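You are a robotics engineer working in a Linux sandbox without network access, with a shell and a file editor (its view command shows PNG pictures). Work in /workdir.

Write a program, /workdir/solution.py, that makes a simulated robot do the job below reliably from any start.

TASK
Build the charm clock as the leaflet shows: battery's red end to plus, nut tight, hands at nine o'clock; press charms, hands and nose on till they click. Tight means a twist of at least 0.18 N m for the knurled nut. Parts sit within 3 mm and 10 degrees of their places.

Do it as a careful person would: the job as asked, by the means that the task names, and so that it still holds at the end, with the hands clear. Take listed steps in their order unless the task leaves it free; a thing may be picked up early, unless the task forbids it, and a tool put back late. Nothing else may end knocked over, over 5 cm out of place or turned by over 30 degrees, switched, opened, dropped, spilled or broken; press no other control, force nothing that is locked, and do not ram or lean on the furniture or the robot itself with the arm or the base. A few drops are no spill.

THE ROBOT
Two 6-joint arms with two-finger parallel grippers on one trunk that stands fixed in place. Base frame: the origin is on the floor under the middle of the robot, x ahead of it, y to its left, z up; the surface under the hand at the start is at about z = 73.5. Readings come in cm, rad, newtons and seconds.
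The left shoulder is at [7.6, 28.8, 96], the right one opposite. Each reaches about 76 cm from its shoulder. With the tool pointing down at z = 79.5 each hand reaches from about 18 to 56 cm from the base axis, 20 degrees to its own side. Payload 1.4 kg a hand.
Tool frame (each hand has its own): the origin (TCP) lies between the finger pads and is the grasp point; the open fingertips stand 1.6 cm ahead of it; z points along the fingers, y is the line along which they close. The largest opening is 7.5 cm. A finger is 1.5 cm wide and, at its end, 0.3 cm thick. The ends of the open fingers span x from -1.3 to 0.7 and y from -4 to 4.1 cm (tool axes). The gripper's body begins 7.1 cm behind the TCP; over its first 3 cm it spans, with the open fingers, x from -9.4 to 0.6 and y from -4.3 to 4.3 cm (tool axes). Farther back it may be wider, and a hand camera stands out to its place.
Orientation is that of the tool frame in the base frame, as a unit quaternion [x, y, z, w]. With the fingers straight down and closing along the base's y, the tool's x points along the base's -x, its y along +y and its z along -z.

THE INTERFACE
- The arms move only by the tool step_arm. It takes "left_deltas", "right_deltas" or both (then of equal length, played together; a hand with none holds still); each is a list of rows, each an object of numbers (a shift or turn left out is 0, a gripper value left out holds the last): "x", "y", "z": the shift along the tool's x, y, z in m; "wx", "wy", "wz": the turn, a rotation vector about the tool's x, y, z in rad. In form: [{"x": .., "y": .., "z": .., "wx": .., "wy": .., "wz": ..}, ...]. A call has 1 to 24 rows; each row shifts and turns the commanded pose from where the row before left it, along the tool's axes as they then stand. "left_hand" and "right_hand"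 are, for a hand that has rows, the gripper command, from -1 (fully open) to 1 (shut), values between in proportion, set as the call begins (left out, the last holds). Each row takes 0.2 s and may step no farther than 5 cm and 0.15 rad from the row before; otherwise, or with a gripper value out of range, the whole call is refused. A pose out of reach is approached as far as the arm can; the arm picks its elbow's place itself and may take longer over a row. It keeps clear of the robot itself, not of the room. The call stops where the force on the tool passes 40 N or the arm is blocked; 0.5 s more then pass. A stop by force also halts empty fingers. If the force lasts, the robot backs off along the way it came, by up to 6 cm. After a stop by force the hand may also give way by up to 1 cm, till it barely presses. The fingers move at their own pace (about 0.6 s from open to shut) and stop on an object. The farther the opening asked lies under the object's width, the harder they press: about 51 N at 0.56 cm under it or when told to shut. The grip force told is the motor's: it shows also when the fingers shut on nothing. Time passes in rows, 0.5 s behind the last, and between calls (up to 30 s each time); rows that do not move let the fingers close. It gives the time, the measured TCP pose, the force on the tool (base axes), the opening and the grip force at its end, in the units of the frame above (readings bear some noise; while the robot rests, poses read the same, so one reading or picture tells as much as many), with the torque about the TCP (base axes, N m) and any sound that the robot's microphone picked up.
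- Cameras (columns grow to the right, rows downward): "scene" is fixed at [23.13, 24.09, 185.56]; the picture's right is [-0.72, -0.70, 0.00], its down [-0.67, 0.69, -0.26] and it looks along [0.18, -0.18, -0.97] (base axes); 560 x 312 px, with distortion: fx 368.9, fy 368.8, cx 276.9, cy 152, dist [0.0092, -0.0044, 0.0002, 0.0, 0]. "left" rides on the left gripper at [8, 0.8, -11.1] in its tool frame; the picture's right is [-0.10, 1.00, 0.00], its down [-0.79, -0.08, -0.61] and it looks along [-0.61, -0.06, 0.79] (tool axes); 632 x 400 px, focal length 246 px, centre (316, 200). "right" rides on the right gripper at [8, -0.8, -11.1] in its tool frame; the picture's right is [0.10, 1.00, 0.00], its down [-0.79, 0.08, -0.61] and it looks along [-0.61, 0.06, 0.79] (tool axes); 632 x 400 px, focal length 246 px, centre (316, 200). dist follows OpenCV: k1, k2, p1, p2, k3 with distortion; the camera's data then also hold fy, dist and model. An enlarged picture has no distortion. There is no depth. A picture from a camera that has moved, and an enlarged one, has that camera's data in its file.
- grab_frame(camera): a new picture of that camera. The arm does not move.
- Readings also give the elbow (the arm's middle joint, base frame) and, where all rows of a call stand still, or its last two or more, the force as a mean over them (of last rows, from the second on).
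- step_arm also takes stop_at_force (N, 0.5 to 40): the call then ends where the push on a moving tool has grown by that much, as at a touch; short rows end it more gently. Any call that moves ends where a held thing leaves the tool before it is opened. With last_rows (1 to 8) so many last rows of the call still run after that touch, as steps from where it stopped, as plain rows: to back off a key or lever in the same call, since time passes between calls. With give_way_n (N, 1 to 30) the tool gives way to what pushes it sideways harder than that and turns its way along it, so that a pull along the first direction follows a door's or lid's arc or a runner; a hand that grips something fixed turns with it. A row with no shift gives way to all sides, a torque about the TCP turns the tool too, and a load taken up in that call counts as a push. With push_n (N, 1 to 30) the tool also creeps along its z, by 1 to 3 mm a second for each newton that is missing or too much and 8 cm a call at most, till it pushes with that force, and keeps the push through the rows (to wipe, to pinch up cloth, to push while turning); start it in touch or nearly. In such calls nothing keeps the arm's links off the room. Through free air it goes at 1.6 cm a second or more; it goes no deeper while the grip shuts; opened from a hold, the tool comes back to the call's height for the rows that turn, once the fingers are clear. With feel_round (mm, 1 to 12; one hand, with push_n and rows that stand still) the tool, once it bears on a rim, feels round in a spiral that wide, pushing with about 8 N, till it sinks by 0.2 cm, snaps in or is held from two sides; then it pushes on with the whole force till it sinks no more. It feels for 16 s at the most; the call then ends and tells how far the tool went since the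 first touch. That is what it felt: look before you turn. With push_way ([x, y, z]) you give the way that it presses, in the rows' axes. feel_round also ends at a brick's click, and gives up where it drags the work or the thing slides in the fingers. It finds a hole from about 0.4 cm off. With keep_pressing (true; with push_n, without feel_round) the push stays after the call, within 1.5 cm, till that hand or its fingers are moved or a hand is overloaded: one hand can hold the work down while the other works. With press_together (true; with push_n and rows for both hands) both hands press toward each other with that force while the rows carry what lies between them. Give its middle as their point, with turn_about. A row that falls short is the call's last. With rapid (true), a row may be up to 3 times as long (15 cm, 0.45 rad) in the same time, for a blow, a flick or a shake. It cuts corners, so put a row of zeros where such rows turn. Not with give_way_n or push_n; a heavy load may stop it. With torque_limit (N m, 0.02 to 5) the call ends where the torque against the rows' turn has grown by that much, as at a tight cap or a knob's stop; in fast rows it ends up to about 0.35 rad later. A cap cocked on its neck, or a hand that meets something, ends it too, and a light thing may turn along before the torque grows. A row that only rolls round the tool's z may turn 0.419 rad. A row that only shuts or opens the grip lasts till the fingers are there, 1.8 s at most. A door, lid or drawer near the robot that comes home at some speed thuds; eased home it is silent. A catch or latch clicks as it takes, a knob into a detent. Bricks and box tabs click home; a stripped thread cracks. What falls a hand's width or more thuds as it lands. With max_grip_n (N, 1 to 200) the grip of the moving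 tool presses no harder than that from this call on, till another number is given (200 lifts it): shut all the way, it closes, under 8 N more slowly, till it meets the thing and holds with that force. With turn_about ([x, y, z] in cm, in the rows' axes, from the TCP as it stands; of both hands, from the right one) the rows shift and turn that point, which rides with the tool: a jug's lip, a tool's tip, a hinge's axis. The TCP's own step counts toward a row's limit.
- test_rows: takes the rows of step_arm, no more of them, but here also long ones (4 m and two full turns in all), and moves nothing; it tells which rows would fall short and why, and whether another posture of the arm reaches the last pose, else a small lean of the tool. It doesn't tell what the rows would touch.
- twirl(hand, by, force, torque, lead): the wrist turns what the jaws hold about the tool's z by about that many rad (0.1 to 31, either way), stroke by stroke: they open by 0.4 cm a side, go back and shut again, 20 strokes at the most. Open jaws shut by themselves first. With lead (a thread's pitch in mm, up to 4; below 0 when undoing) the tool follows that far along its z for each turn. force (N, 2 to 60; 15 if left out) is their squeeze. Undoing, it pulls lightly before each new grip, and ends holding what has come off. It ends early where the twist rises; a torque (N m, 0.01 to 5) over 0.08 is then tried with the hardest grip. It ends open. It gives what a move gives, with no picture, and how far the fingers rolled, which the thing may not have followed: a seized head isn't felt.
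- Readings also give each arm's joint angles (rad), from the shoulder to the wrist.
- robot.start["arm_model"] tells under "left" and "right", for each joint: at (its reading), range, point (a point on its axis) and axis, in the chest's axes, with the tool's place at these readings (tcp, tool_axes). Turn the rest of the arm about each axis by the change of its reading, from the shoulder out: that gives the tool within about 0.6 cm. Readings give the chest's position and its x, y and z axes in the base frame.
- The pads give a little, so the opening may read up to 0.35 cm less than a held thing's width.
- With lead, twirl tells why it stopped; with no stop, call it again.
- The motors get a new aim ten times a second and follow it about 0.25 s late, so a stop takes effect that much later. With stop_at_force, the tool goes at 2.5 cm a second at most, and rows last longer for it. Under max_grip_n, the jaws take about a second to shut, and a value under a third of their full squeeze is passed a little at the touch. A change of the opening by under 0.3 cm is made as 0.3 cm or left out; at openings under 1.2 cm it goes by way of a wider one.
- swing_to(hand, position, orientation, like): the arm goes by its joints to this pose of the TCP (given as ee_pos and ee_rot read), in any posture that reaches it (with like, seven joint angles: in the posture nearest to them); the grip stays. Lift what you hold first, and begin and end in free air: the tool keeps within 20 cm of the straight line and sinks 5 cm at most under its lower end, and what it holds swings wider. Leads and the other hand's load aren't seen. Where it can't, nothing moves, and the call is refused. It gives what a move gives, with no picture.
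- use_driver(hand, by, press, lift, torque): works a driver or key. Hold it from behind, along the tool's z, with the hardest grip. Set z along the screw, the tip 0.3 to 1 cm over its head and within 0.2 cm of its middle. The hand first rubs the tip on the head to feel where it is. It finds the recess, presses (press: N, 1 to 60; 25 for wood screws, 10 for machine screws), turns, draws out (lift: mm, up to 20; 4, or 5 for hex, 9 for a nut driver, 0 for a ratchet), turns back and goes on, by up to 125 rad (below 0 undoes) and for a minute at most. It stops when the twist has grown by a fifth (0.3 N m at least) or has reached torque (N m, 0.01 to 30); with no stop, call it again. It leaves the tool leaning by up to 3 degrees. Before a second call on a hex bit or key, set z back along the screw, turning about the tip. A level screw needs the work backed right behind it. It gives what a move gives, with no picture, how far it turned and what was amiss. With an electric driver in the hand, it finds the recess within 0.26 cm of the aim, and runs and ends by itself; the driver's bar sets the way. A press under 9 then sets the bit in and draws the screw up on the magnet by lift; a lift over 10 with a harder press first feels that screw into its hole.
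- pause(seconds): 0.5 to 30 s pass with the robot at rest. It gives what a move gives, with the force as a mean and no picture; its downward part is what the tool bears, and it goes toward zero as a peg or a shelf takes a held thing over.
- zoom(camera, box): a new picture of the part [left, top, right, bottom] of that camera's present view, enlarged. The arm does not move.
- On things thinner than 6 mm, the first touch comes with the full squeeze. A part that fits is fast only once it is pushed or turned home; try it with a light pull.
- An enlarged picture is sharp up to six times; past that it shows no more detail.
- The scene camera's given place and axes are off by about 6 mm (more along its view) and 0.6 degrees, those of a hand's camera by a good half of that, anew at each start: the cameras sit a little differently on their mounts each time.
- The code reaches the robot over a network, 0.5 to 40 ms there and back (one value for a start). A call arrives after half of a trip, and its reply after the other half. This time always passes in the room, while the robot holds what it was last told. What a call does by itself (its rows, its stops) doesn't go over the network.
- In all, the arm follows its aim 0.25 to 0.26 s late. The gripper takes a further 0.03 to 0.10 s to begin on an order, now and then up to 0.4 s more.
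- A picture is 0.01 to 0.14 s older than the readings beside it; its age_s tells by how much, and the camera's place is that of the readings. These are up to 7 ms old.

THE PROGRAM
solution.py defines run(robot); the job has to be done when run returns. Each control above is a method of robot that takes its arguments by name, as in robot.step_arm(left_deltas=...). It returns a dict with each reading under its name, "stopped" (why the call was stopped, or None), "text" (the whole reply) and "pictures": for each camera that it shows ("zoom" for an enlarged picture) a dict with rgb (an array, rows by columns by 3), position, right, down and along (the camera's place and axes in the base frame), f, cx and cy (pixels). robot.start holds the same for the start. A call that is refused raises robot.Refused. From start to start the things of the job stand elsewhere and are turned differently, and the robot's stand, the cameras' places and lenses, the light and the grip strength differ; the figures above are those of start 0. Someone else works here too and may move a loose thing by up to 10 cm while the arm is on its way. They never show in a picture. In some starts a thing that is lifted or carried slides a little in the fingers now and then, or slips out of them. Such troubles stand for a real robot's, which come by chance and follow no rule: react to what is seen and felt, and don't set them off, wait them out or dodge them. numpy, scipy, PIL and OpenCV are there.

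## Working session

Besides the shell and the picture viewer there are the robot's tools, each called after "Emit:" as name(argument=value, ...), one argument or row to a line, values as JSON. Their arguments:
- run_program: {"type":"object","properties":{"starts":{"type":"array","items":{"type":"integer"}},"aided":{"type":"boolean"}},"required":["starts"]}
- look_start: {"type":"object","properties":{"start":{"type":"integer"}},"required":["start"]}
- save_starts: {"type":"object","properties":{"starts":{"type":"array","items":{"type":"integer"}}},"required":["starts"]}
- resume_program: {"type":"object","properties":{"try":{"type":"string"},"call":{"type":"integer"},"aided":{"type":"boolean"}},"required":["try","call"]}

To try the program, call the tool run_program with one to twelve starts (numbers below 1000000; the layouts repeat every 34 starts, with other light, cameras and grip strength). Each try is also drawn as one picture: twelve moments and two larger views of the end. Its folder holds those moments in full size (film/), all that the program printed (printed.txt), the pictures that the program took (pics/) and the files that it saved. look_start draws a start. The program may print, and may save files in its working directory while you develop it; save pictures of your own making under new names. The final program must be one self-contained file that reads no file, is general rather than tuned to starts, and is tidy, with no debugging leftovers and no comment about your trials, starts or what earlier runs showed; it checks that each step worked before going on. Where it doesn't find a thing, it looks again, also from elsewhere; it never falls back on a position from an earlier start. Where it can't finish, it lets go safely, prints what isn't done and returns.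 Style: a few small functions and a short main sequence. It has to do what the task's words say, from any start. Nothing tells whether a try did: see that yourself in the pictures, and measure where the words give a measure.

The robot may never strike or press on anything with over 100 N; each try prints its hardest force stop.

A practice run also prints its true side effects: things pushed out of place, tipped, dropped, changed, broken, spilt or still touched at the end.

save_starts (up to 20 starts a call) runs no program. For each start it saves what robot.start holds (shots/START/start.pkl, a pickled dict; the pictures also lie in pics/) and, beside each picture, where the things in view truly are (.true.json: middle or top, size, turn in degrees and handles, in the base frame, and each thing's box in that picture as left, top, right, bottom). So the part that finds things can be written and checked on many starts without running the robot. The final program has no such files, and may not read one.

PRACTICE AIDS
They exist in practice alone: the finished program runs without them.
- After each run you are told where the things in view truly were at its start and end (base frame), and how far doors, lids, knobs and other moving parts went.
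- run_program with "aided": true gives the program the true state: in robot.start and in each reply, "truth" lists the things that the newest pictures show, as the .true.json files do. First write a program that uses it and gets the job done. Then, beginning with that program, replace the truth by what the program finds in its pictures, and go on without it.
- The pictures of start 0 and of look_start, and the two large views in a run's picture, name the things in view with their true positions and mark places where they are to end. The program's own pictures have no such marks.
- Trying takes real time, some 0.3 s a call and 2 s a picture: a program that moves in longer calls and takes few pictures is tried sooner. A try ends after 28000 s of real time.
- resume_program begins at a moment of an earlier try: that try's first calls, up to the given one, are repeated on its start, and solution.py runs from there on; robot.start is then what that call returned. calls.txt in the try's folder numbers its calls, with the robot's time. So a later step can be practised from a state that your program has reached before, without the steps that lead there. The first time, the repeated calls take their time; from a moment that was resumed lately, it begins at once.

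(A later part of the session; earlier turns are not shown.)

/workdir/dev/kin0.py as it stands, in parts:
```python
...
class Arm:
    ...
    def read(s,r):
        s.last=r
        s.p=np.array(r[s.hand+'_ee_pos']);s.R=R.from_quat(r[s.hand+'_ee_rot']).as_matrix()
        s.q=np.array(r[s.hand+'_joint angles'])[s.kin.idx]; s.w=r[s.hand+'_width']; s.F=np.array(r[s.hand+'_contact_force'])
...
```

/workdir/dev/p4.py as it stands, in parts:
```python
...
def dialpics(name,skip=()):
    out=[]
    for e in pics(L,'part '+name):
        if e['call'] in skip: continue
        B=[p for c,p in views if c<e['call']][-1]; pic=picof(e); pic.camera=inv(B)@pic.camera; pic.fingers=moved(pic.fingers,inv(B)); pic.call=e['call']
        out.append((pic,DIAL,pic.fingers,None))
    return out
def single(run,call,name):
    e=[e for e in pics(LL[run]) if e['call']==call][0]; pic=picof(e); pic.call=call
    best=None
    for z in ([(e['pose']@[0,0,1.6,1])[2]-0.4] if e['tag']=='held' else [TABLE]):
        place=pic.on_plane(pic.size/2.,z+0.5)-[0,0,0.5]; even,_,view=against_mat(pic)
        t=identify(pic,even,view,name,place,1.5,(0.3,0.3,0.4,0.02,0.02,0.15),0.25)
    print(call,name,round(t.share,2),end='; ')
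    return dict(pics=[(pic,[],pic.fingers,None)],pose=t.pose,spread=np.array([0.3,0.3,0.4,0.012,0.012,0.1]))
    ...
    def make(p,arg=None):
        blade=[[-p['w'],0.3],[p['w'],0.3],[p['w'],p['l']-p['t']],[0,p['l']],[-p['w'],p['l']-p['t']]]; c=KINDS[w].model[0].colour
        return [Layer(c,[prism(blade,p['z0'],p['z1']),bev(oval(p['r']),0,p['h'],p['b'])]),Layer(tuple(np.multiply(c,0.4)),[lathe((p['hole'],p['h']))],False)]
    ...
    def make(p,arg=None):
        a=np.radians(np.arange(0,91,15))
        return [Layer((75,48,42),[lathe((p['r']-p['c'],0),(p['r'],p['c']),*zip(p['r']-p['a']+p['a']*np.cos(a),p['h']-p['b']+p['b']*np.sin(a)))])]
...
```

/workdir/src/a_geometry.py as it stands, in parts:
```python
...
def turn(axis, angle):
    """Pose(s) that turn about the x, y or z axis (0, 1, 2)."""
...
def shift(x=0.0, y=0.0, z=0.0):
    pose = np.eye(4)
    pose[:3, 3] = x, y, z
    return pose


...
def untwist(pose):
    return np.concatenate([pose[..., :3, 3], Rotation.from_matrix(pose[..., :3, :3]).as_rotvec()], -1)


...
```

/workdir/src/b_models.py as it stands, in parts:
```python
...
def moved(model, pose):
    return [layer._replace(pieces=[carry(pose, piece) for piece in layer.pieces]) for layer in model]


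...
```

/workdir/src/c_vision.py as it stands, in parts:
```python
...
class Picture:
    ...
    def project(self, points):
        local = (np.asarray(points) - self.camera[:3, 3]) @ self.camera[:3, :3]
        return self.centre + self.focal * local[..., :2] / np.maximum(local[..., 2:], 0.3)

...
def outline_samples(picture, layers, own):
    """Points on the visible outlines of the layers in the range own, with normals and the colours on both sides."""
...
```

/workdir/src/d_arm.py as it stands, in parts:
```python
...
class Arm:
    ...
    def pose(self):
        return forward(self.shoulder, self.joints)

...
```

```bash
cd /workdir; cat dev/p4.py; cat dev/lib.py; cat dev/x9.py; cat dev/show.py dev/show2.py; ls runs
```

```text
from pfit2 import *
import sys
L=loadlog('023_start2'); views,fitted=pickle.load(open('/workdir/runs/023_start2/views.pkl','rb')); fitted=dict(fitted)
LL={'021':loadlog('021_start2'),'022':loadlog('022_start2'),'023':L}
DIAL=moved([l._replace(traced=False) for l in dial_model()],shift(z=DIAL_SEAT))
def dialpics(name,skip=()):
    out=[]
    for e in pics(L,'part '+name):
        if e['call'] in skip: continue
        B=[p for c,p in views if c<e['call']][-1]; pic=picof(e); pic.camera=inv(B)@pic.camera; pic.fingers=moved(pic.fingers,inv(B)); pic.call=e['call']
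        out.append((pic,DIAL,pic.fingers,None))
    return out
def single(run,call,name):
    e=[e for e in pics(LL[run]) if e['call']==call][0]; pic=picof(e); pic.call=call
    best=None
    for z in ([(e['pose']@[0,0,1.6,1])[2]-0.4] if e['tag']=='held' else [TABLE]):
        place=pic.on_plane(pic.size/2.,z+0.5)-[0,0,0.5]; even,_,view=against_mat(pic)
        t=identify(pic,even,view,name,place,1.5,(0.3,0.3,0.4,0.02,0.02,0.15),0.25)
    print(call,name,round(t.share,2),end='; ')
    return dict(pics=[(pic,[],pic.fingers,None)],pose=t.pose,spread=np.array([0.3,0.3,0.4,0.012,0.012,0.1]))
def bev(outline,low,high,bevel):
    outline=np.asarray(outline,float); along=np.roll(outline,-1,0)-np.roll(outline,1,0)
    outward=along[:,::-1]*[1,-1]/norm(along,axis=1,keepdims=True)*bevel
    steps=[(1-np.cos(a),z) for a in np.radians([0,25,50,90]) for z in (low+bevel*(1-np.sin(a)),high-bevel*(1-np.sin(a)))]
    return np.vstack([prism(outline-i*outward,z) for i,z in steps])
def show(make,p,sets,x,cols=4,scale=0.75):
    ims=[]
    for s,d in zip(sets,x):
        T=s['pose']@twist(d)
        for pic,behind,before,arg in s['pics']:
            m=moved(make(p,arg),T); P=outline_samples(pic,list(behind)+m+list(before),range(len(behind),len(behind)+len(m)))[0]
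            if len(P)<30: continue
            uv=pic.project(P); c=(uv.min(0)+uv.max(0))/2; h=np.ptp(uv,axis=0).max()/2+12; k=190/h
            im=cv2.warpAffine(pic.rgb,np.array([[k,0,190-k*(c[0]-0.5)-0.5],[0,k,190-k*(c[1]-0.5)-0.5]]),(380,380),flags=cv2.INTER_CUBIC)
            im=(255*(im/max(np.percentile(im,99),1)).clip(0,1)**0.7).astype(np.uint8)
            for u in ((uv-c)*k+190).astype(int): im[u[1]:u[1]+1,u[0]:u[0]+1]=(255,0,0) if 'bear' in sys.argv[1] or 'minute' in sys.argv[1] else (0,0,255)
            cv2.putText(im,str(pic.call),(3,12),0,0.45,(255,255,0)); ims.append(im)
    ims=ims[:10]
    while len(ims)%5: ims.append(ims[0]*0)
    cv2.imwrite('/tmp/a.png',np.vstack([np.hstack(ims[i:i+5]) for i in range(0,len(ims),5)])[...,::-1])
ON=np.array([0.3,0.3,0.02,0.003,0.003,0.1]); FREE=np.array([0.3,0.3,0.2,0.1,0.1,0.1])
w=sys.argv[1]
if 'hand' in w:
    def make(p,arg=None):
        blade=[[-p['w'],0.3],[p['w'],0.3],[p['w'],p['l']-p['t']],[0,p['l']],[-p['w'],p['l']-p['t']]]; c=KINDS[w].model[0].colour
        return [Layer(c,[prism(blade,p['z0'],p['z1']),bev(oval(p['r']),0,p['h'],p['b'])]),Layer(tuple(np.multiply(c,0.4)),[lathe((p['hole'],p['h']))],False)]
    p=dict(w=0.39,l=4.2,t=0.7,z0=0,z1=0.2,r=0.74,h=0.8,b=0.04,hole=0.31)
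    if w[0]=='m': p.update(w=0.26,l=6.1,hole=0.23)
    sets=[dict(pics=dialpics(w),pose=fitted[w],spread=ON)]+[single('022',c,w) for c in ((546,554) if w[0]=='h' else (592,603,611,617))]
    p,x=pfit(make,p,[k for k in p if k!='hole'],sets,(14,10,6,4,3,3),0.1)
if w=='nose':
    def make(p,arg=None):
        a=np.radians(np.arange(0,91,15))
        return [Layer((75,48,42),[lathe((p['r']-p['c'],0),(p['r'],p['c']),*zip(p['r']-p['a']+p['a']*np.cos(a),p['h']-p['b']+p['b']*np.sin(a)))])]
    p=dict(r=0.85,h=1.33,a=0.46,b=0.39,c=0.03)
    sets=[dict(pics=dialpics(w,(645,691)),pose=fitted[w],spread=ON)]+[single('022',c,w) for c in (626,658,738,754)]+[single('023',612,w)]
    p,x=pfit(make,p,list(p),sets,(14,10,6,4,3,3),0.1)
if w=='bear':
    A=np.radians(np.arange(-90,91,15))
    def half(p): return np.c_[np.cos(A),np.sin(A)]*np.array([p[f'r{i}'] for i in range(len(A))])[:,None]*[1.4,1]+[0,-0.085]
    def make(p,c):
        h=half(p); body=[bev(np.vstack([h,h[-2:0:-1]*[-1,1]]),0,p['h'],p['b'])]+pair(bev(oval(p['ea'],p['eb'],p['ex'],p['ey'],count=24),0,p['h'],p['b']))
        spots=pair(prism(oval(p['sa'],p['sa'],p['sx'],p['sy']),p['h']))+pair(prism(oval(p['ca'],p['cb'],p['cx'],p['cy']),p['h']))
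        return [Layer(c,body),Layer((245,215,220),spots),Layer(WHITE,pair(prism(oval(p['wa'],p['wb'],p['wx'],p['wy']),p['h']))),Layer(IRIS,pair(prism(oval(0.17,0.25,p['wx'],p['wy']),p['h'])),False)]
    p=dict(h=1.1,b=0.15,ea=0.46,eb=0.5,ex=1.15,ey=0.89,sa=0.21,sx=1.2,sy=1.04,ca=0.27,cb=0.23,cx=1.06,cy=-0.45,wa=0.385,wb=0.27,wx=0.685,wy=0.19)
    for i,a in enumerate(A): p[f'r{i}']=(abs(np.cos(a)*1.4/1.585)**(2/0.75)+abs(np.sin(a)/1.145)**(2/0.75))**(-0.75/2)
    sets=[single('021',c,n) for c,n in ((201,'green bear'),(210,'green bear'),(217,'green bear'),(225,'green bear'),(242,'blue bear'),(251,'blue bear'))]
    for s,c in zip(sets,[GREEN]*4+[BLUE]*2): s['pics']=[s['pics'][0][:3]+(c,)]
    for n,c,skip in (('green bear',GREEN,(639,673,685)),('blue bear',BLUE,())): sets.append(dict(pics=[q[:3]+(c,) for q in dialpics(n,skip)],pose=fitted[n],spread=ON))
    p,x=pfit(make,p,list(p),sets,(8,6,4,3,3),0.05); print(half(p).round(2).tolist())
if w=='heart':
    A=np.radians([-111,-107,-100,-85,-60,-35,-15,5,25,45,65,85,105,125,145]); C=np.array([0.55,0.25])
    def half(p): return C+np.c_[np.cos(A),np.sin(A)]*np.array([p[f'r{i}'] for i in range(len(A))])[:,None]
    def make(p,c=None): return [Layer(PINK,pair(bev(np.vstack([half(p),[[-0.4,-0.1],[-0.3,-0.9]]]),0,p['h'],p['b'])))]
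    p=dict(h=1.1,b=0.18,**{f'r{i}':r for i,r in enumerate([1.65,1.57,1.36,1.07,0.84,0.79,0.81,0.86,0.9,0.92,0.91,0.87,0.8,0.71,0.62])})
    sets=[single('021',c,w) for c in (267,272,275,285,292,295)]+[dict(pics=dialpics(w,(641,687)),pose=fitted[w]@shift(0.1,0.1,0.15),spread=FREE)]
    p,x=pfit(make,p,list(p),sets,(16,12,8,6,4,3,3),0.06); print(half(p).round(2).tolist())
if w=='star':
    def make(p,c=None):
        f=np.array([[p['w0'],0],[p['w1'],0.8],[p['w2'],1.38],[p['w3'],p['t']-0.03],[0.01,p['t']]]); g=np.array([[0.5,0],[p['v0'],0.6],[p['v1'],0.95]])
        rays=[bev(np.vstack([q,q[::-1]*[-1,1]]),0,p['h'],p['b']) for q in (f,g)]
        return [Layer(GOLD,[carry(turn(2,k*2*np.pi/5),r) for k in range(5) for r in rays])]
    p=dict(h=1.1,b=0.1,w0=0.45,w1=0.39,w2=0.11,w3=0.06,t=1.51,v0=0.55,v1=0.3)
    sets=[single('021',c,w) for c in (422,430,433,441,449,455,466)]+[dict(pics=dialpics(w,(642,688)),pose=fitted[w]@shift(0,0,0.28),spread=FREE)]
    p,x=pfit(make,p,[k for k in p if k!='w0'],sets,(16,12,8,6,4,3,3),0.06)
print(np.array(x)); show(make,p,sets,x); pickle.dump(p,open(f'/tmp/p_{w}.pkl','wb'))
import glob,pickle,json,sys,time
src=''.join(open(f).read() for f in sorted(glob.glob('/workdir/src/[a-y]_*.py')))
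exec(compile(src,'src','exec'))
from mont import montage
np.set_printoptions(precision=2,suppress=True,linewidth=170)
def mkpic(d,cam=None,fingers=()): return Picture(d['rgb'],d['f'],(d['cx'],d['cy']),camera_pose(d) if cam is None else cam,fingers)
def overlay(pic,things,im=None,extra=()):
    im=pic.rgb.copy() if im is None else im
    for t in things:
        L=t.layers if isinstance(t,Thing) else t
        P=outline_samples(pic,L,range(len(L)))[0]
        for u in pic.project(P).astype(int): im[u[1],u[0]]=(0,0,255)
        if isinstance(t,Thing):
            u=pic.project(t.pose[:3,3]).astype(int); cv2.putText(im,f'{t.name} {t.share:.2f}',(int(u[0])-20,int(u[1])-12),0,0.35,(255,255,0))
    return im
SMALL=[n for n in KINDS if n not in('base','dial')]
def loadlog(run):
    f=open(glob.glob(f'/workdir/runs/{run}*/log.pkl')[0],'rb'); L=[]
    while True:
        try: e=pickle.load(f)
        except EOFError: return L
        e['i']=len(L); L.append(e)
def rgbof(e): return np.ascontiguousarray(cv2.imdecode(e['data']['rgb'],1)[...,::-1])
def poseof(e,offsets=None): return e['pose'] if 'pose' in e else forward(SHOULDERS[e['side']],e['reading']+(e['offsets'] if offsets is None else offsets))
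def picof(e,offsets=None,lens=None):
    d=e['data']; P=poseof(e,offsets)
    return Picture(rgbof(e),d['f'],(d['cx'],d['cy']),P@(e['lens'] if lens is None else lens),moved(finger_model(e['opening']),P))
def pics(L,t=''): return [e for e in L if e['kind']=='pic' and e['tag'].startswith(t)]
def log(*a,**k): pass
def tag(t): pass
def log_text(*a): print(*[round(float(x), 2) if isinstance(x, (float, np.floating)) else x for x in a])
import re
NAMES={'bear face dial':'dial','clock battery':'battery','knurled nut':'nut','pink heart charm':'heart','gold star charm':'star','hour hand':'hour hand','minute hand':'minute hand'}
def truth_things(lst):
    out=[]
    for t in lst:
        n=NAMES.get(t['name'],t['name'].replace(' charm',''))
        if 'nose' in n: n='nose'
        if n not in KINDS: continue
        yaw=np.radians(t['yaw']+(90 if n=='hour hand' else 0)); P=points_of(KINDS[n].model); mid=(P.min(0)+P.max(0))/2
        out.append(Thing(n,flat(*t['centre'][:2],t['foot_top_z'][0],yaw)@shift(-mid[0],-mid[1],0),1))
    return out
def truth_of(k):
    T={}
    for f in glob.glob(f'/workdir/shots/{k%34}/pics/*.true.json'):
        for t in json.load(open(f))['things']: T[(t['name'],tuple(t['centre']))]=t
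    return truth_things(T.values())
def main(bench,extra):
    z=DIAL_SEAT+DIAL_FACE
    for name,place in (('hour hand',flat(4.5,-2.5,z,0)),('minute hand',flat(-3,-4.4,z,-np.pi/2)),('nose',shift(-4.6,0.0,z))):
        thing,arm,held,goal=fetch(bench,name,bench.base.pose@place)
        put_down(arm,thing,held,goal)
        bench.loose.remove(thing); bench.fitted.append(Thing(name,inv(bench.base.pose)@goal))
    snap(bench,'laid')
    arm=bench.arms[0]; bench.use(arm); views=[]
    for x,y,h,p in ((0,0,-0.5,0),(-3,-3,-1.9,0.1),(-2,3,0.9,0.1),(-7,0,-0.5,0.45),(0,6,-2.4,-0.2),(-8,-4,0.3,-0.2),(-6,7,-1.2,0.3)):
        P=shift(*bench.base.pose[:2,3]+[x,y],TABLE+11)@pointing(h,p)
        if arm.margin(P)<0.03: continue
        arm.travel(P,opening=7.5); arm.grip(7.5)
        bench.locate(arm); views.append((CALLS[0],bench.base.pose))
        for t in bench.fitted[2:]:
            tag('part '+t.name); arm.look(around(Thing(t.name,bench.base.pose@t.pose),0.7))
    pickle.dump((views,[(t.name,t.pose) for t in bench.fitted]),open('views.pkl','wb'))
from lib import *
# show.py run out cols scale tagprefixes [from call] [to call]
run,cols,scale,tags=sys.argv[1],int(sys.argv[2]),float(sys.argv[3]),tuple(sys.argv[4].split(','))
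lo=int(sys.argv[5]) if len(sys.argv)>5 else 0; hi=int(sys.argv[6]) if len(sys.argv)>6 else 1e9
ims=[]
for r in run.split(','):
  for e in loadlog(r):
    if e['kind']=='pic' and e['tag'].startswith(tags) and lo<=e['call']<=hi:
        im=cv2.resize(rgbof(e),None,fx=scale,fy=scale,interpolation=cv2.INTER_AREA); cv2.putText(im,f"{e['call']} {e['tag']}",(3,12),0,0.45,(255,255,0)); ims.append(im)
ims=[cv2.resize(im,ims[0].shape[1::-1]) for im in ims]
while len(ims)%cols: ims.append(ims[0]*0)
cv2.imwrite('/tmp/a.png',np.vstack([np.hstack(ims[i:i+cols]) for i in range(0,len(ims),cols)])[...,::-1]); print(len(ims))
from lib import *
# show2.py run cols scale call,call,...
run,cols,scale=sys.argv[1],int(sys.argv[2]),float(sys.argv[3]); calls=list(map(int,sys.argv[4].split(',')))
P={e['call']:e for e in pics(loadlog(run))}; ims=[]
for c in calls:
    if c not in P: print('no',c); continue
    e=P[c]; im=cv2.resize(rgbof(e),(int(632*scale),int(400*scale)),interpolation=cv2.INTER_AREA); cv2.putText(im,f"{c} {e['tag']}",(3,12),0,0.45,(255,255,0)); ims.append(im)
while len(ims)%cols: ims.append(ims[0]*0)
cv2.imwrite('/tmp/a.png',np.vstack([np.hstack(ims[i:i+cols]) for i in range(0,len(ims),cols)])[...,::-1])
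002_start1
003_start0
004_start0
005_start0
006_start0
007_start0
008_start1
009_start2
010_start0
010_start1
010_start2
010_start3
011_start11
011_start14
011_start17
011_start2
011_start5
011_start8
012_start17
012_start2
013_start2
014_start2
015_start2
016_start2
017_start2
018_start2
019_start2
020_start2
021_start2
022_start2
023_start2
```

View /workdir/start0/pics/000_scene.png

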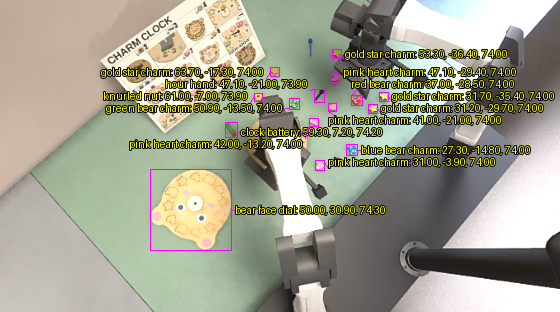

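```bash
cd /workdir/dev; cat pfit2.py; time python p4.py heart 2>&1 | tail -30
```

```text
from lib import *
def pfit(make,p,keys,sets,reaches=(6,4,3,3),psig=0.3,verbose=True):
    """sets: list of dict(pics=[(picture,behind,before,arg)], pose, spread); make(p,arg)->model.  Samples tied to the model by nearest hull segment."""
    p=dict(p);p0=np.array([p[k] for k in keys]);ns=len(sets)
    x=np.r_[np.zeros(6*ns),p0];x0=x.copy();sig=np.r_[np.concatenate([s['spread'] for s in sets]),np.ones(len(keys))*psig]
    for reach in reaches:
        M=[]
        for n,s in enumerate(sets):
            T=s['pose']@twist(x[6*n:6*n+6])
            for pic,behind,before,arg in s['pics']:
                model=make(p,arg); own=range(len(behind),len(behind)+len(model))
                pts,N,ci,co=outline_samples(pic,list(behind)+moved(model,T)+list(before),own)
                if len(pts)<5: continue
                E,w=find_edges(pic,pic.project(pts),N,ci,co,reach)
                # derivative of the samples by the parameters: same silhouettes segments
                loc=carry(inv(T),pts); allp=points_of(model); A=[];B=[];off=0
                for l in model:
                    for pc in l.pieces:
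                        if l.traced:
                            h=cv2.convexHull(pic.project(carry(T,pc)).astype(np.float32),returnPoints=False)[:,0]+off; A+=list(h);B+=list(np.roll(h,-1))
                        off+=len(pc)
                A=np.array(A);B=np.array(B);d=allp[B]-allp[A]
                t=np.clip(((loc[:,None]-allp[A])*d).sum(2)/((d*d).sum(1)+1e-12),0,1); j=norm(allp[A]+t[...,None]*d-loc[:,None],axis=2).argmin(1); t=t[np.arange(len(j)),j][:,None]
                D=[]
                for k in keys:
                    dp=(points_of(make(dict(p,**{k:p[k]+1e-3}),arg))-allp)/1e-3; D.append(dp[A[j]]*(1-t)+dp[B[j]]*t)
                M.append((n,pic,loc,np.array(D).reshape(len(keys),len(loc),3),N,E,w))
        pc=x[6*ns:].copy()
        for it in range(4):
            H=np.diag(1/sig**2);g=(x-x0)/sig**2;R=[];W=[];W0=[]
            c=max(0.6,reach/3*0.7**it)
            for n,pic,loc,D,N,E,w0 in M:
                idx=np.r_[6*n:6*n+6,6*ns:len(x)]
                def res(v): return ((pic.project(carry(sets[n]['pose']@twist(v[:6]),loc+np.tensordot(v[6:]-pc,D,1)))-E)*N).sum(1)
                v=x[idx];r=res(v);J=np.stack([(res(v+1e-4*e)-r)/1e-4 for e in np.eye(len(v))],1)
                w=w0/(1+(r/c)**2)**2/(3*c)**2
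                H[np.ix_(idx,idx)]+=J.T@(J*w[:,None]); g[idx]+=J.T@(w*r); R+=list(r);W+=list(w);W0+=list(w0)
            x=x-np.linalg.solve(H,g)
        p.update(zip(keys,x[6*ns:]))
    R,W,W0=map(np.array,(R,W,W0));sd=np.sqrt(np.diag(np.linalg.inv(H)))[6*ns:]
    if verbose: print('rms',np.sqrt(np.average(R**2,weights=W)).round(3),'inl',(W0*(abs(R)<1.5)).mean().round(2),' '.join(f'{k}={p[k]:.3f}'+('?' if s>0.02 else '') for k,s in zip(keys,sd)))
    return p,[x[6*n:6*n+6] for n in range(ns)]
267 heart 0.67; 272 heart 0.58; 275 heart 0.8; 285 heart 0.48; 292 heart 0.56; 295 heart 0.8; rms 0.296 inl 0.82 h=1.110? b=0.124? r0=1.626 r1=1.581 r2=1.388 r3=1.038 r4=0.827 r5=0.781 r6=0.794 r7=0.853 r8=0.920 r9=0.932 r10=0.941 r11=0.857 r12=0.757 r13=0.709? r14=0.616
[[-0.03, -1.27], [0.09, -1.26], [0.31, -1.12], [0.64, -0.78], [0.96, -0.47], [1.19, -0.2], [1.32, 0.04], [1.4, 0.32], [1.38, 0.64], [1.21, 0.91], [0.95, 1.1], [0.62, 1.1], [0.35, 0.98], [0.14, 0.83], [0.05, 0.6]]
[[ 0.01  0.02 -0.1  -0.   -0.    0.01]
 [ 0.19  0.2  -0.38  0.   -0.    0.03]
 [ 0.16  0.21 -0.36 -0.    0.    0.01]
 [ 0.01  0.    0.06  0.    0.   -0.09]
 [-0.03  0.06 -0.01 -0.    0.    0.  ]
 [-0.19  0.22 -0.35 -0.    0.   -0.01]
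 [-0.06 -0.12  0.02 -0.04 -0.01  0.01]]
real	0m3.891s
user	0m3.698s
sys	0m0.428s
```

View /tmp/a.png

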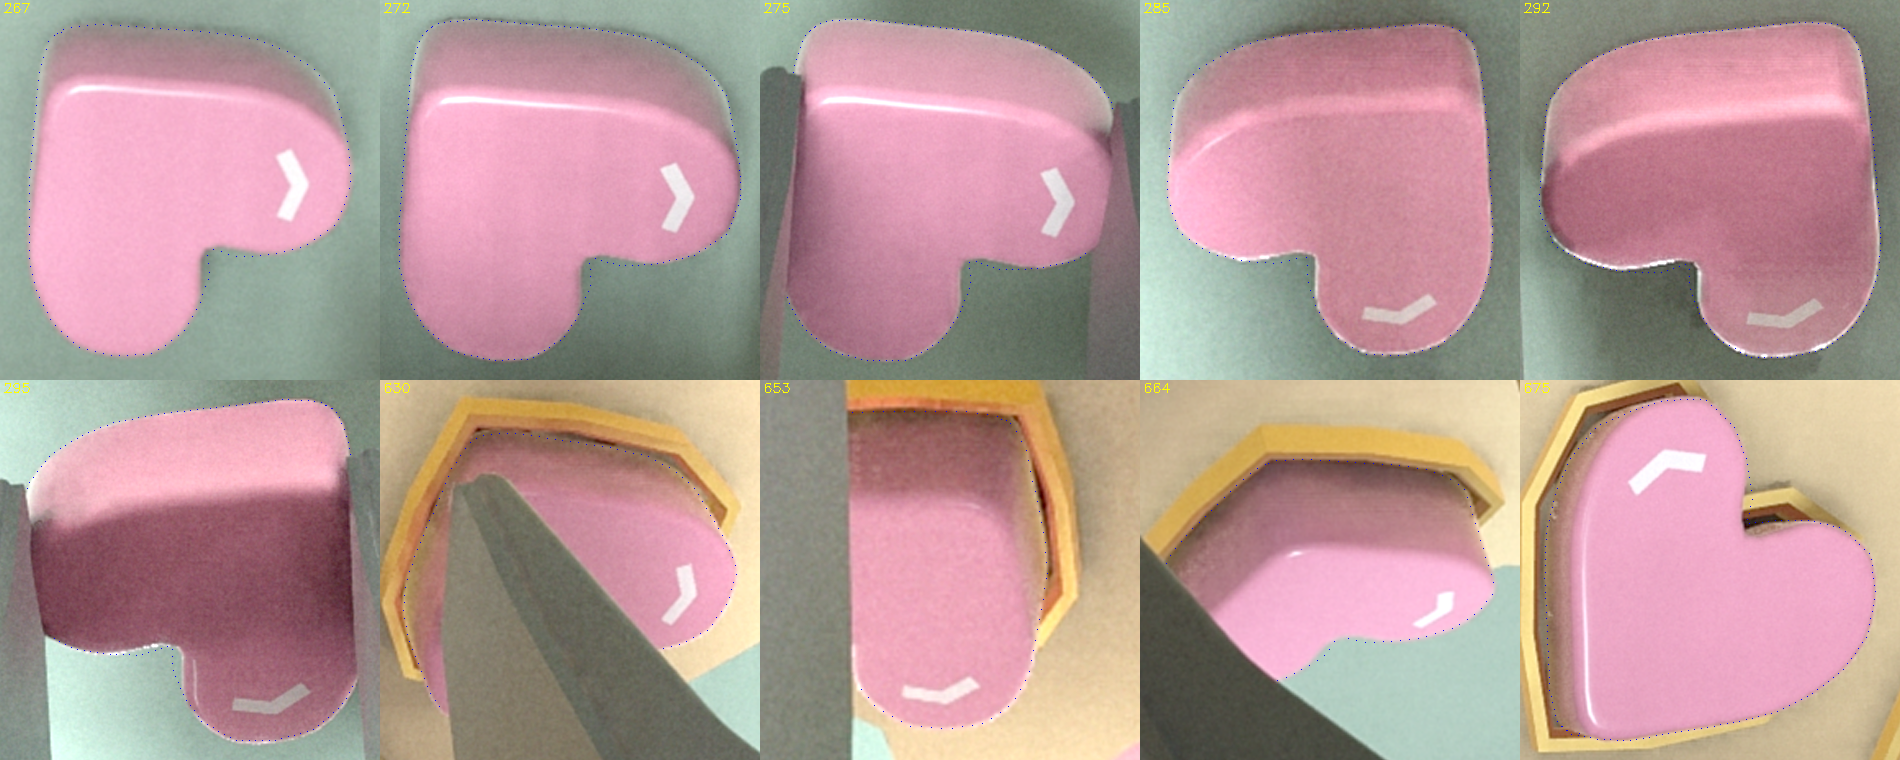

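```bash
cd /workdir/dev; time python p4.py star 2>&1 | tail -30
```

```text
422 star 0.86; 430 star 0.7; 433 star 0.82; 441 star 0.72; 449 star 0.64; 455 star 0.72; 466 star 0.62; rms 0.273 inl 0.54 h=1.080? b=0.093? w1=0.408 w2=0.127 w3=0.045 t=1.503 v0=0.591 v1=0.320
[[ 0.01  0.02 -0.03 -0.    0.   -0.  ]
 [ 0.03  0.02 -0.04 -0.    0.   -0.  ]
 [ 0.03  0.03 -0.05 -0.    0.   -0.  ]
 [-0.01  0.01  0.02 -0.    0.   -0.  ]
 [ 0.01 -0.01 -0.02  0.   -0.   -0.01]
 [-0.03  0.03  0.07 -0.    0.   -0.  ]
 [-0.01  0.02  0.04 -0.   -0.   -0.  ]
 [ 0.04  0.04 -0.13  0.05  0.02  0.03]]
real	0m5.166s
user	0m4.884s
sys	0m0.536s
```

View /tmp/a.png

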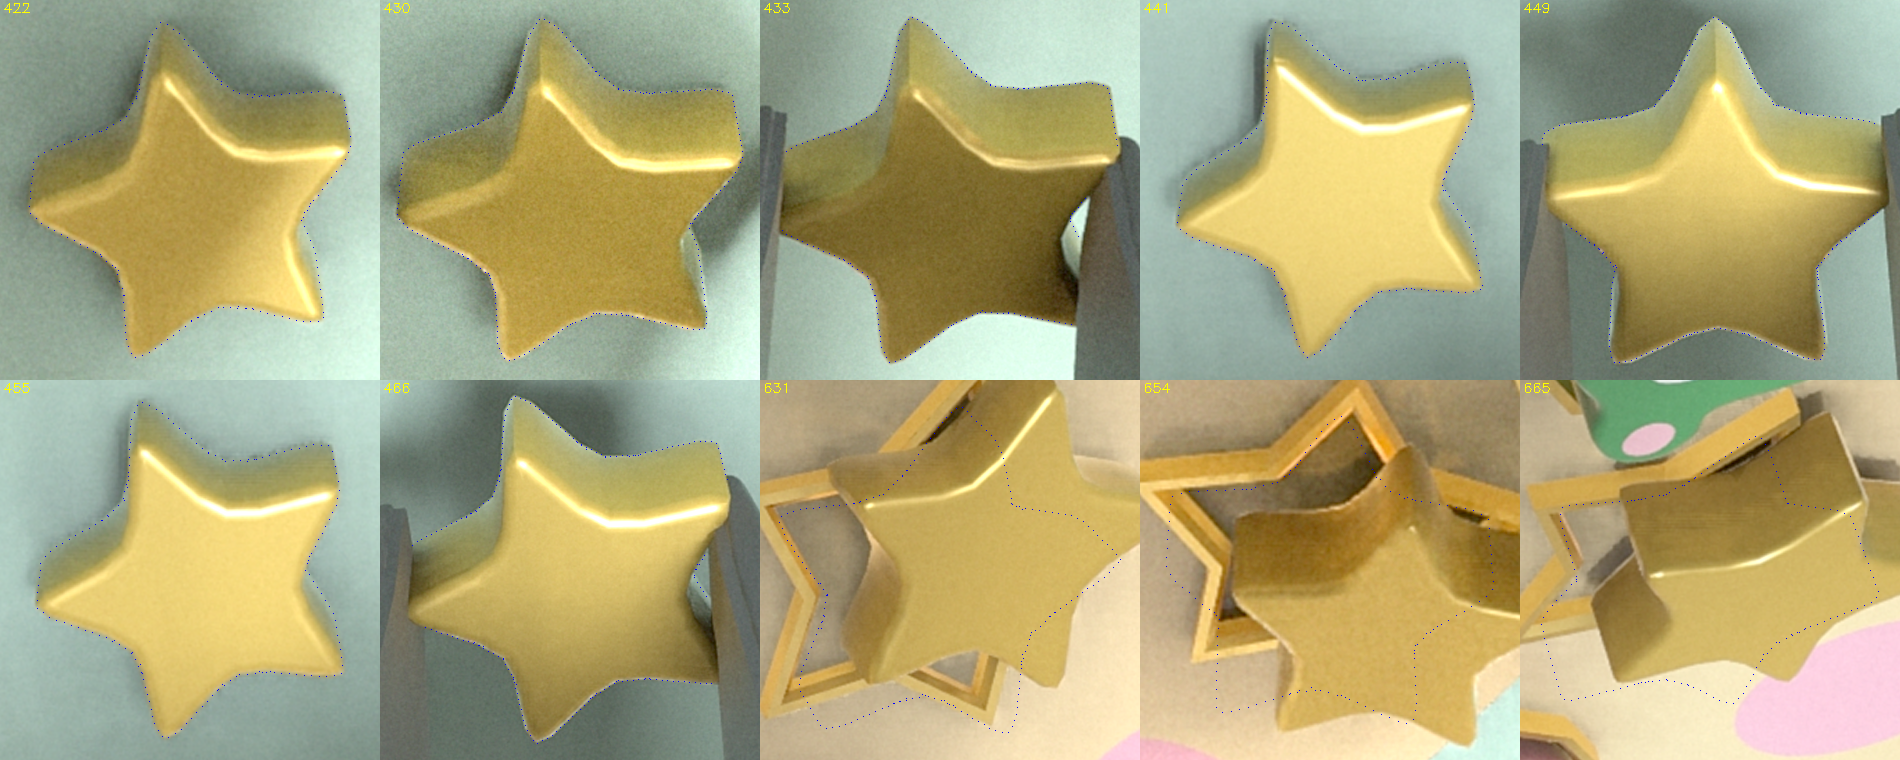

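```bash
cd /workdir/dev; python - <<'E'
s=open('p4.py').read()
s=s.replace("ON=np.array","""def coarse(model,pics_,pose,R=0.9,yaws=(0,)):
    best=[]
    G=[(pic,cv2.Sobel(pic.tone,-1,1,0,ksize=5),cv2.Sobel(pic.tone,-1,0,1,ksize=5),b,f) for pic,b,f,_ in pics_]
    g=np.arange(-R,R+0.01,0.04); D=np.array([(x,y,0) for x in g for y in g])
    for yaw in yaws:
        T=pose@turn(2,yaw); tot=np.zeros(len(D))
        for pic,gx,gy,b,f in G:
            m=moved(model,T); P,N,_,_=outline_samples(pic,m+list(f),range(len(m)))
            if len(P)<20: continue
            P,N=P[::3],N[::3]
            uv=pic.project(P[None]+D[:,None]).astype(int); uv=np.clip(uv,0,pic.size-1)
            v=norm(gx[uv[...,1],uv[...,0]]*N[:,:1]+gy[uv[...,1],uv[...,0]]*N[:,1:],axis=-1)
            tot+=np.minimum(v,4).mean(1)
        best.append((tot.max(),shift(*D[tot.argmax()])@T))
    b=max(best,key=lambda b:b[0]); print('coarse',b[0],untwist(inv(pose)@b[1])); return b[1]
ON=np.array""",1)
s=s.replace("pose=fitted[w]@shift(0,0,0.28),spread=FREE","pose=coarse(make(p),dialpics(w,(642,688)),fitted[w]@shift(0,0,0.28),1.2,np.radians(np.arange(-36,36,4))),spread=FREE")
s=s.replace("sets=[dict(pics=dialpics(w),pose=fitted[w],spread=ON)]","sets=[dict(pics=dialpics(w),pose=coarse(make(p),dialpics(w),fitted[w],0.6,np.radians(np.arange(-8,9,2))),spread=ON)]")
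s=s.replace("pose=fitted[w],spread=ON)]+[single('022',c,w) for c in (626","pose=coarse(make(p),dialpics(w,(645,691)),fitted[w],0.8),spread=ON)]+[single('022',c,w) for c in (626")
open('p4.py','w').write(s)
E
time python p4.py star 2>&1 | tail -30
```

```text
422 star 0.86; 430 star 0.7; 433 star 0.82; 441 star 0.72; 449 star 0.64; 455 star 0.72; 466 star 0.62; coarse 19.388683199801985 [-0.48 -0.28  0.    0.    0.    0.  ]
rms 0.284 inl 0.77 h=1.081 b=0.098 w1=0.405 w2=0.126 w3=0.044 t=1.502 v0=0.589 v1=0.317
[[-0.    0.    0.   -0.    0.   -0.  ]
 [ 0.01  0.   -0.01 -0.    0.   -0.  ]
 [ 0.    0.01 -0.   -0.01  0.   -0.  ]
 [-0.02  0.02  0.04  0.    0.   -0.  ]
 [-0.01 -0.01  0.02  0.   -0.   -0.01]
 [-0.04  0.04  0.11 -0.    0.   -0.  ]
 [-0.02  0.03  0.07 -0.   -0.   -0.  ]
 [-0.    0.01  0.04  0.   -0.    0.01]]
real	0m8.789s
user	0m8.130s
sys	0m0.908s
```

View /tmp/a.png

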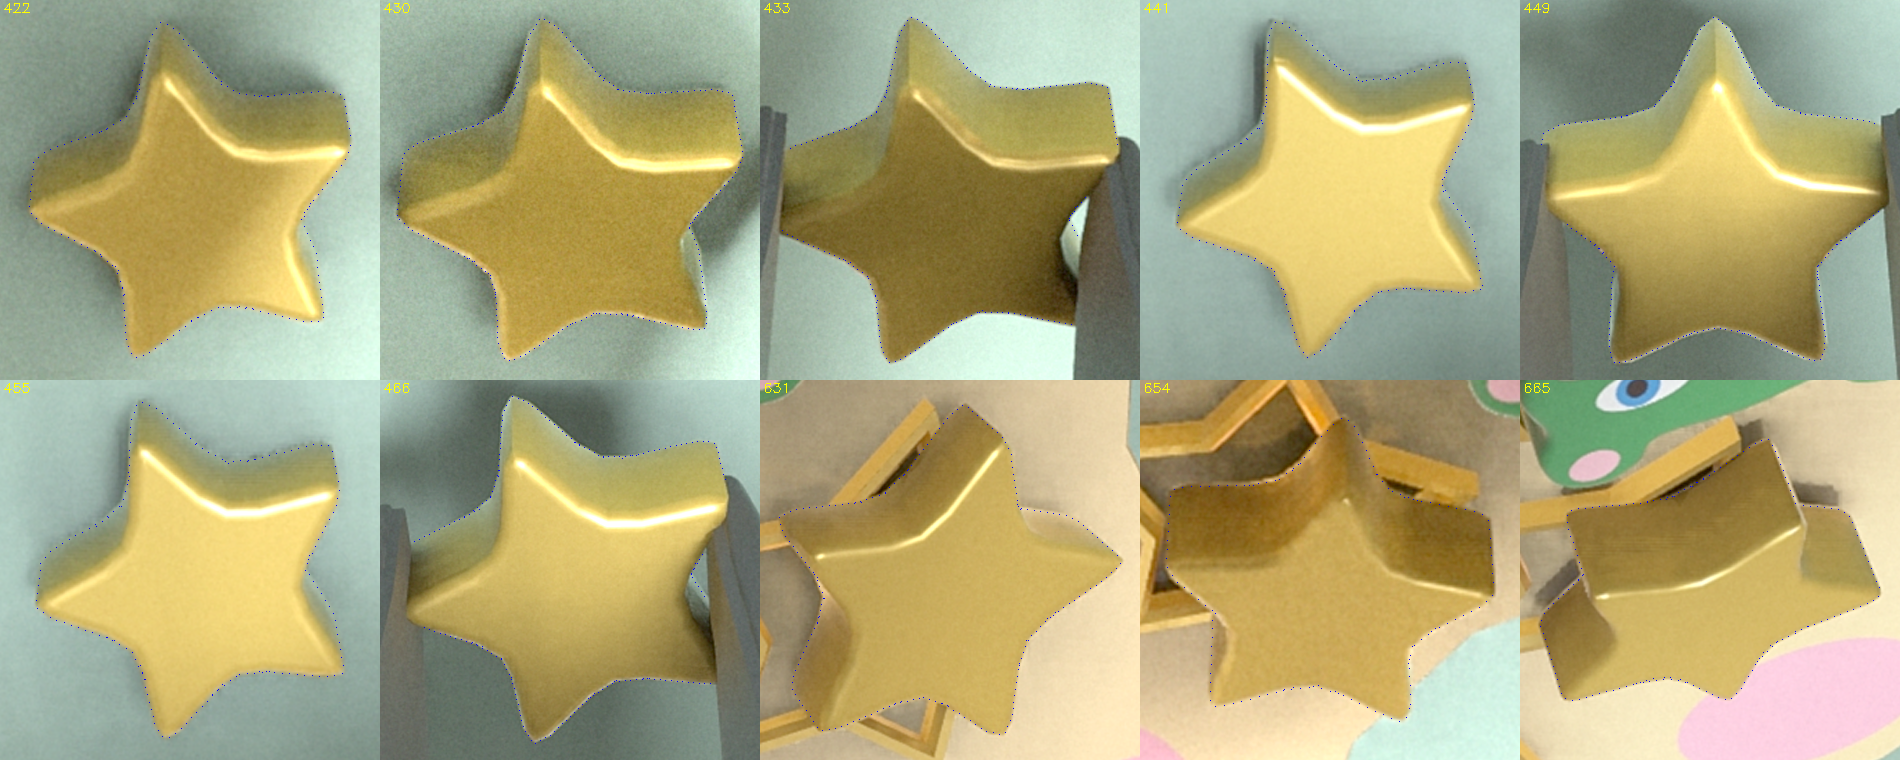

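```bash
cd /workdir/dev; python p4.py "hour hand" 2>&1 | tail -8; cp /tmp/a.png /tmp/h.png; python p4.py "minute hand" 2>&1 | tail -8; python p4.py bear 2>&1 | tail -12; cp /tmp/a.png /tmp/b.png; python p4.py nose 2>&1 | tail -10; python -c "
import cv2,numpy as np
cv2.imwrite('/tmp/a.png',cv2.resize(np.vstack([cv2.imread(f'/tmp/{k}.png') for k in 'hba']),None,fx=0.7,fy=0.7,interpolation=cv2.INTER_AREA))"
```

```text
coarse 27.16713037881503 [-0.04 -0.44  0.   -0.    0.    0.  ]
546 hour hand 0.95; 554 hour hand 0.91; rms 0.27 inl 0.85 w=0.395 l=4.190 t=0.785? z0=0.045 z1=0.162 r=0.740 h=0.801? b=0.015?
[[ 0.02  0.02  0.   -0.    0.   -0.  ]
 [ 0.   -0.02  0.03  0.01 -0.    0.  ]
 [ 0.01 -0.08  0.08  0.01  0.   -0.  ]]
coarse 27.808684078399654 [-0.04 -0.2   0.   -0.   -0.    0.  ]
592 minute hand 1.0; 603 minute hand 0.53; 611 minute hand 0.95; 617 minute hand 0.94; rms 0.271 inl 0.87 w=0.274 l=6.157 t=0.764? z0=0.028 z1=0.192 r=0.744 h=0.846? b=0.064?
[[-0.    0.01  0.01  0.   -0.   -0.01]
 [-0.    0.03 -0.05  0.   -0.    0.  ]
 [ 0.02  0.06 -0.04 -0.    0.    0.  ]
 [ 0.01 -0.01 -0.   -0.    0.    0.  ]
 [-0.01 -0.03  0.01 -0.    0.   -0.  ]]
201 green bear 0.81; 210 green bear 0.81; 217 green bear 0.82; 225 green bear 0.8; 242 blue bear 0.89; 251 blue bear 0.84; rms 0.335 inl 0.76 h=1.112 b=0.124 ea=0.461 eb=0.523 ex=1.153 ey=0.868 sa=0.217 sx=1.197 sy=1.012 ca=0.281 cb=0.237 cx=1.062 cy=-0.459 wa=0.386 wb=0.266 wx=0.686 wy=0.175 r0=1.138 r1=1.169 r2=1.194 r3=1.215 r4=1.201 r5=1.163 r6=1.157 r7=1.146 r8=1.207 r9=1.241? r10=1.238 r11=1.152 r12=1.157
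[[0.0, -1.22], [0.42, -1.21], [0.84, -1.12], [1.2, -0.94], [1.46, -0.69], [1.57, -0.39], [1.62, -0.08], [1.55, 0.21], [1.46, 0.52], [1.23, 0.79], [0.87, 0.99], [0.42, 1.03], [0.0, 1.07]]
[[-0.01  0.05 -0.07  0.    0.   -0.01]
 [ 0.   -0.04  0.03  0.   -0.   -0.01]
 [-0.    0.    0.   -0.    0.   -0.  ]
 [-0.01  0.   -0.02 -0.01  0.    0.  ]
 [-0.    0.04 -0.06 -0.   -0.    0.  ]
 [ 0.    0.06 -0.07  0.   -0.    0.  ]
 [ 0.01  0.    0.01 -0.   -0.   -0.01]
 [ 0.    0.02  0.01  0.    0.    0.02]]
coarse 18.27682005194244 [-0.44 -0.2   0.   -0.    0.    0.  ]
626 nose 0.73; 658 nose 0.7; 738 nose 0.76; 754 nose 0.79; 612 nose 0.71; rms 0.301 inl 0.66 r=0.870 h=1.303? a=0.461? b=0.389? c=-0.009
[[ 0.01  0.02  0.   -0.   -0.    0.01]
 [ 0.18  0.07 -0.1  -0.    0.    0.01]
 [ 0.14  0.04 -0.05 -0.    0.   -0.  ]
 [ 0.15  0.09 -0.05 -0.    0.    0.  ]
 [ 0.21  0.06 -0.11 -0.    0.    0.  ]
 [-0.15 -0.01 -0.22  0.    0.   -0.01]]
```

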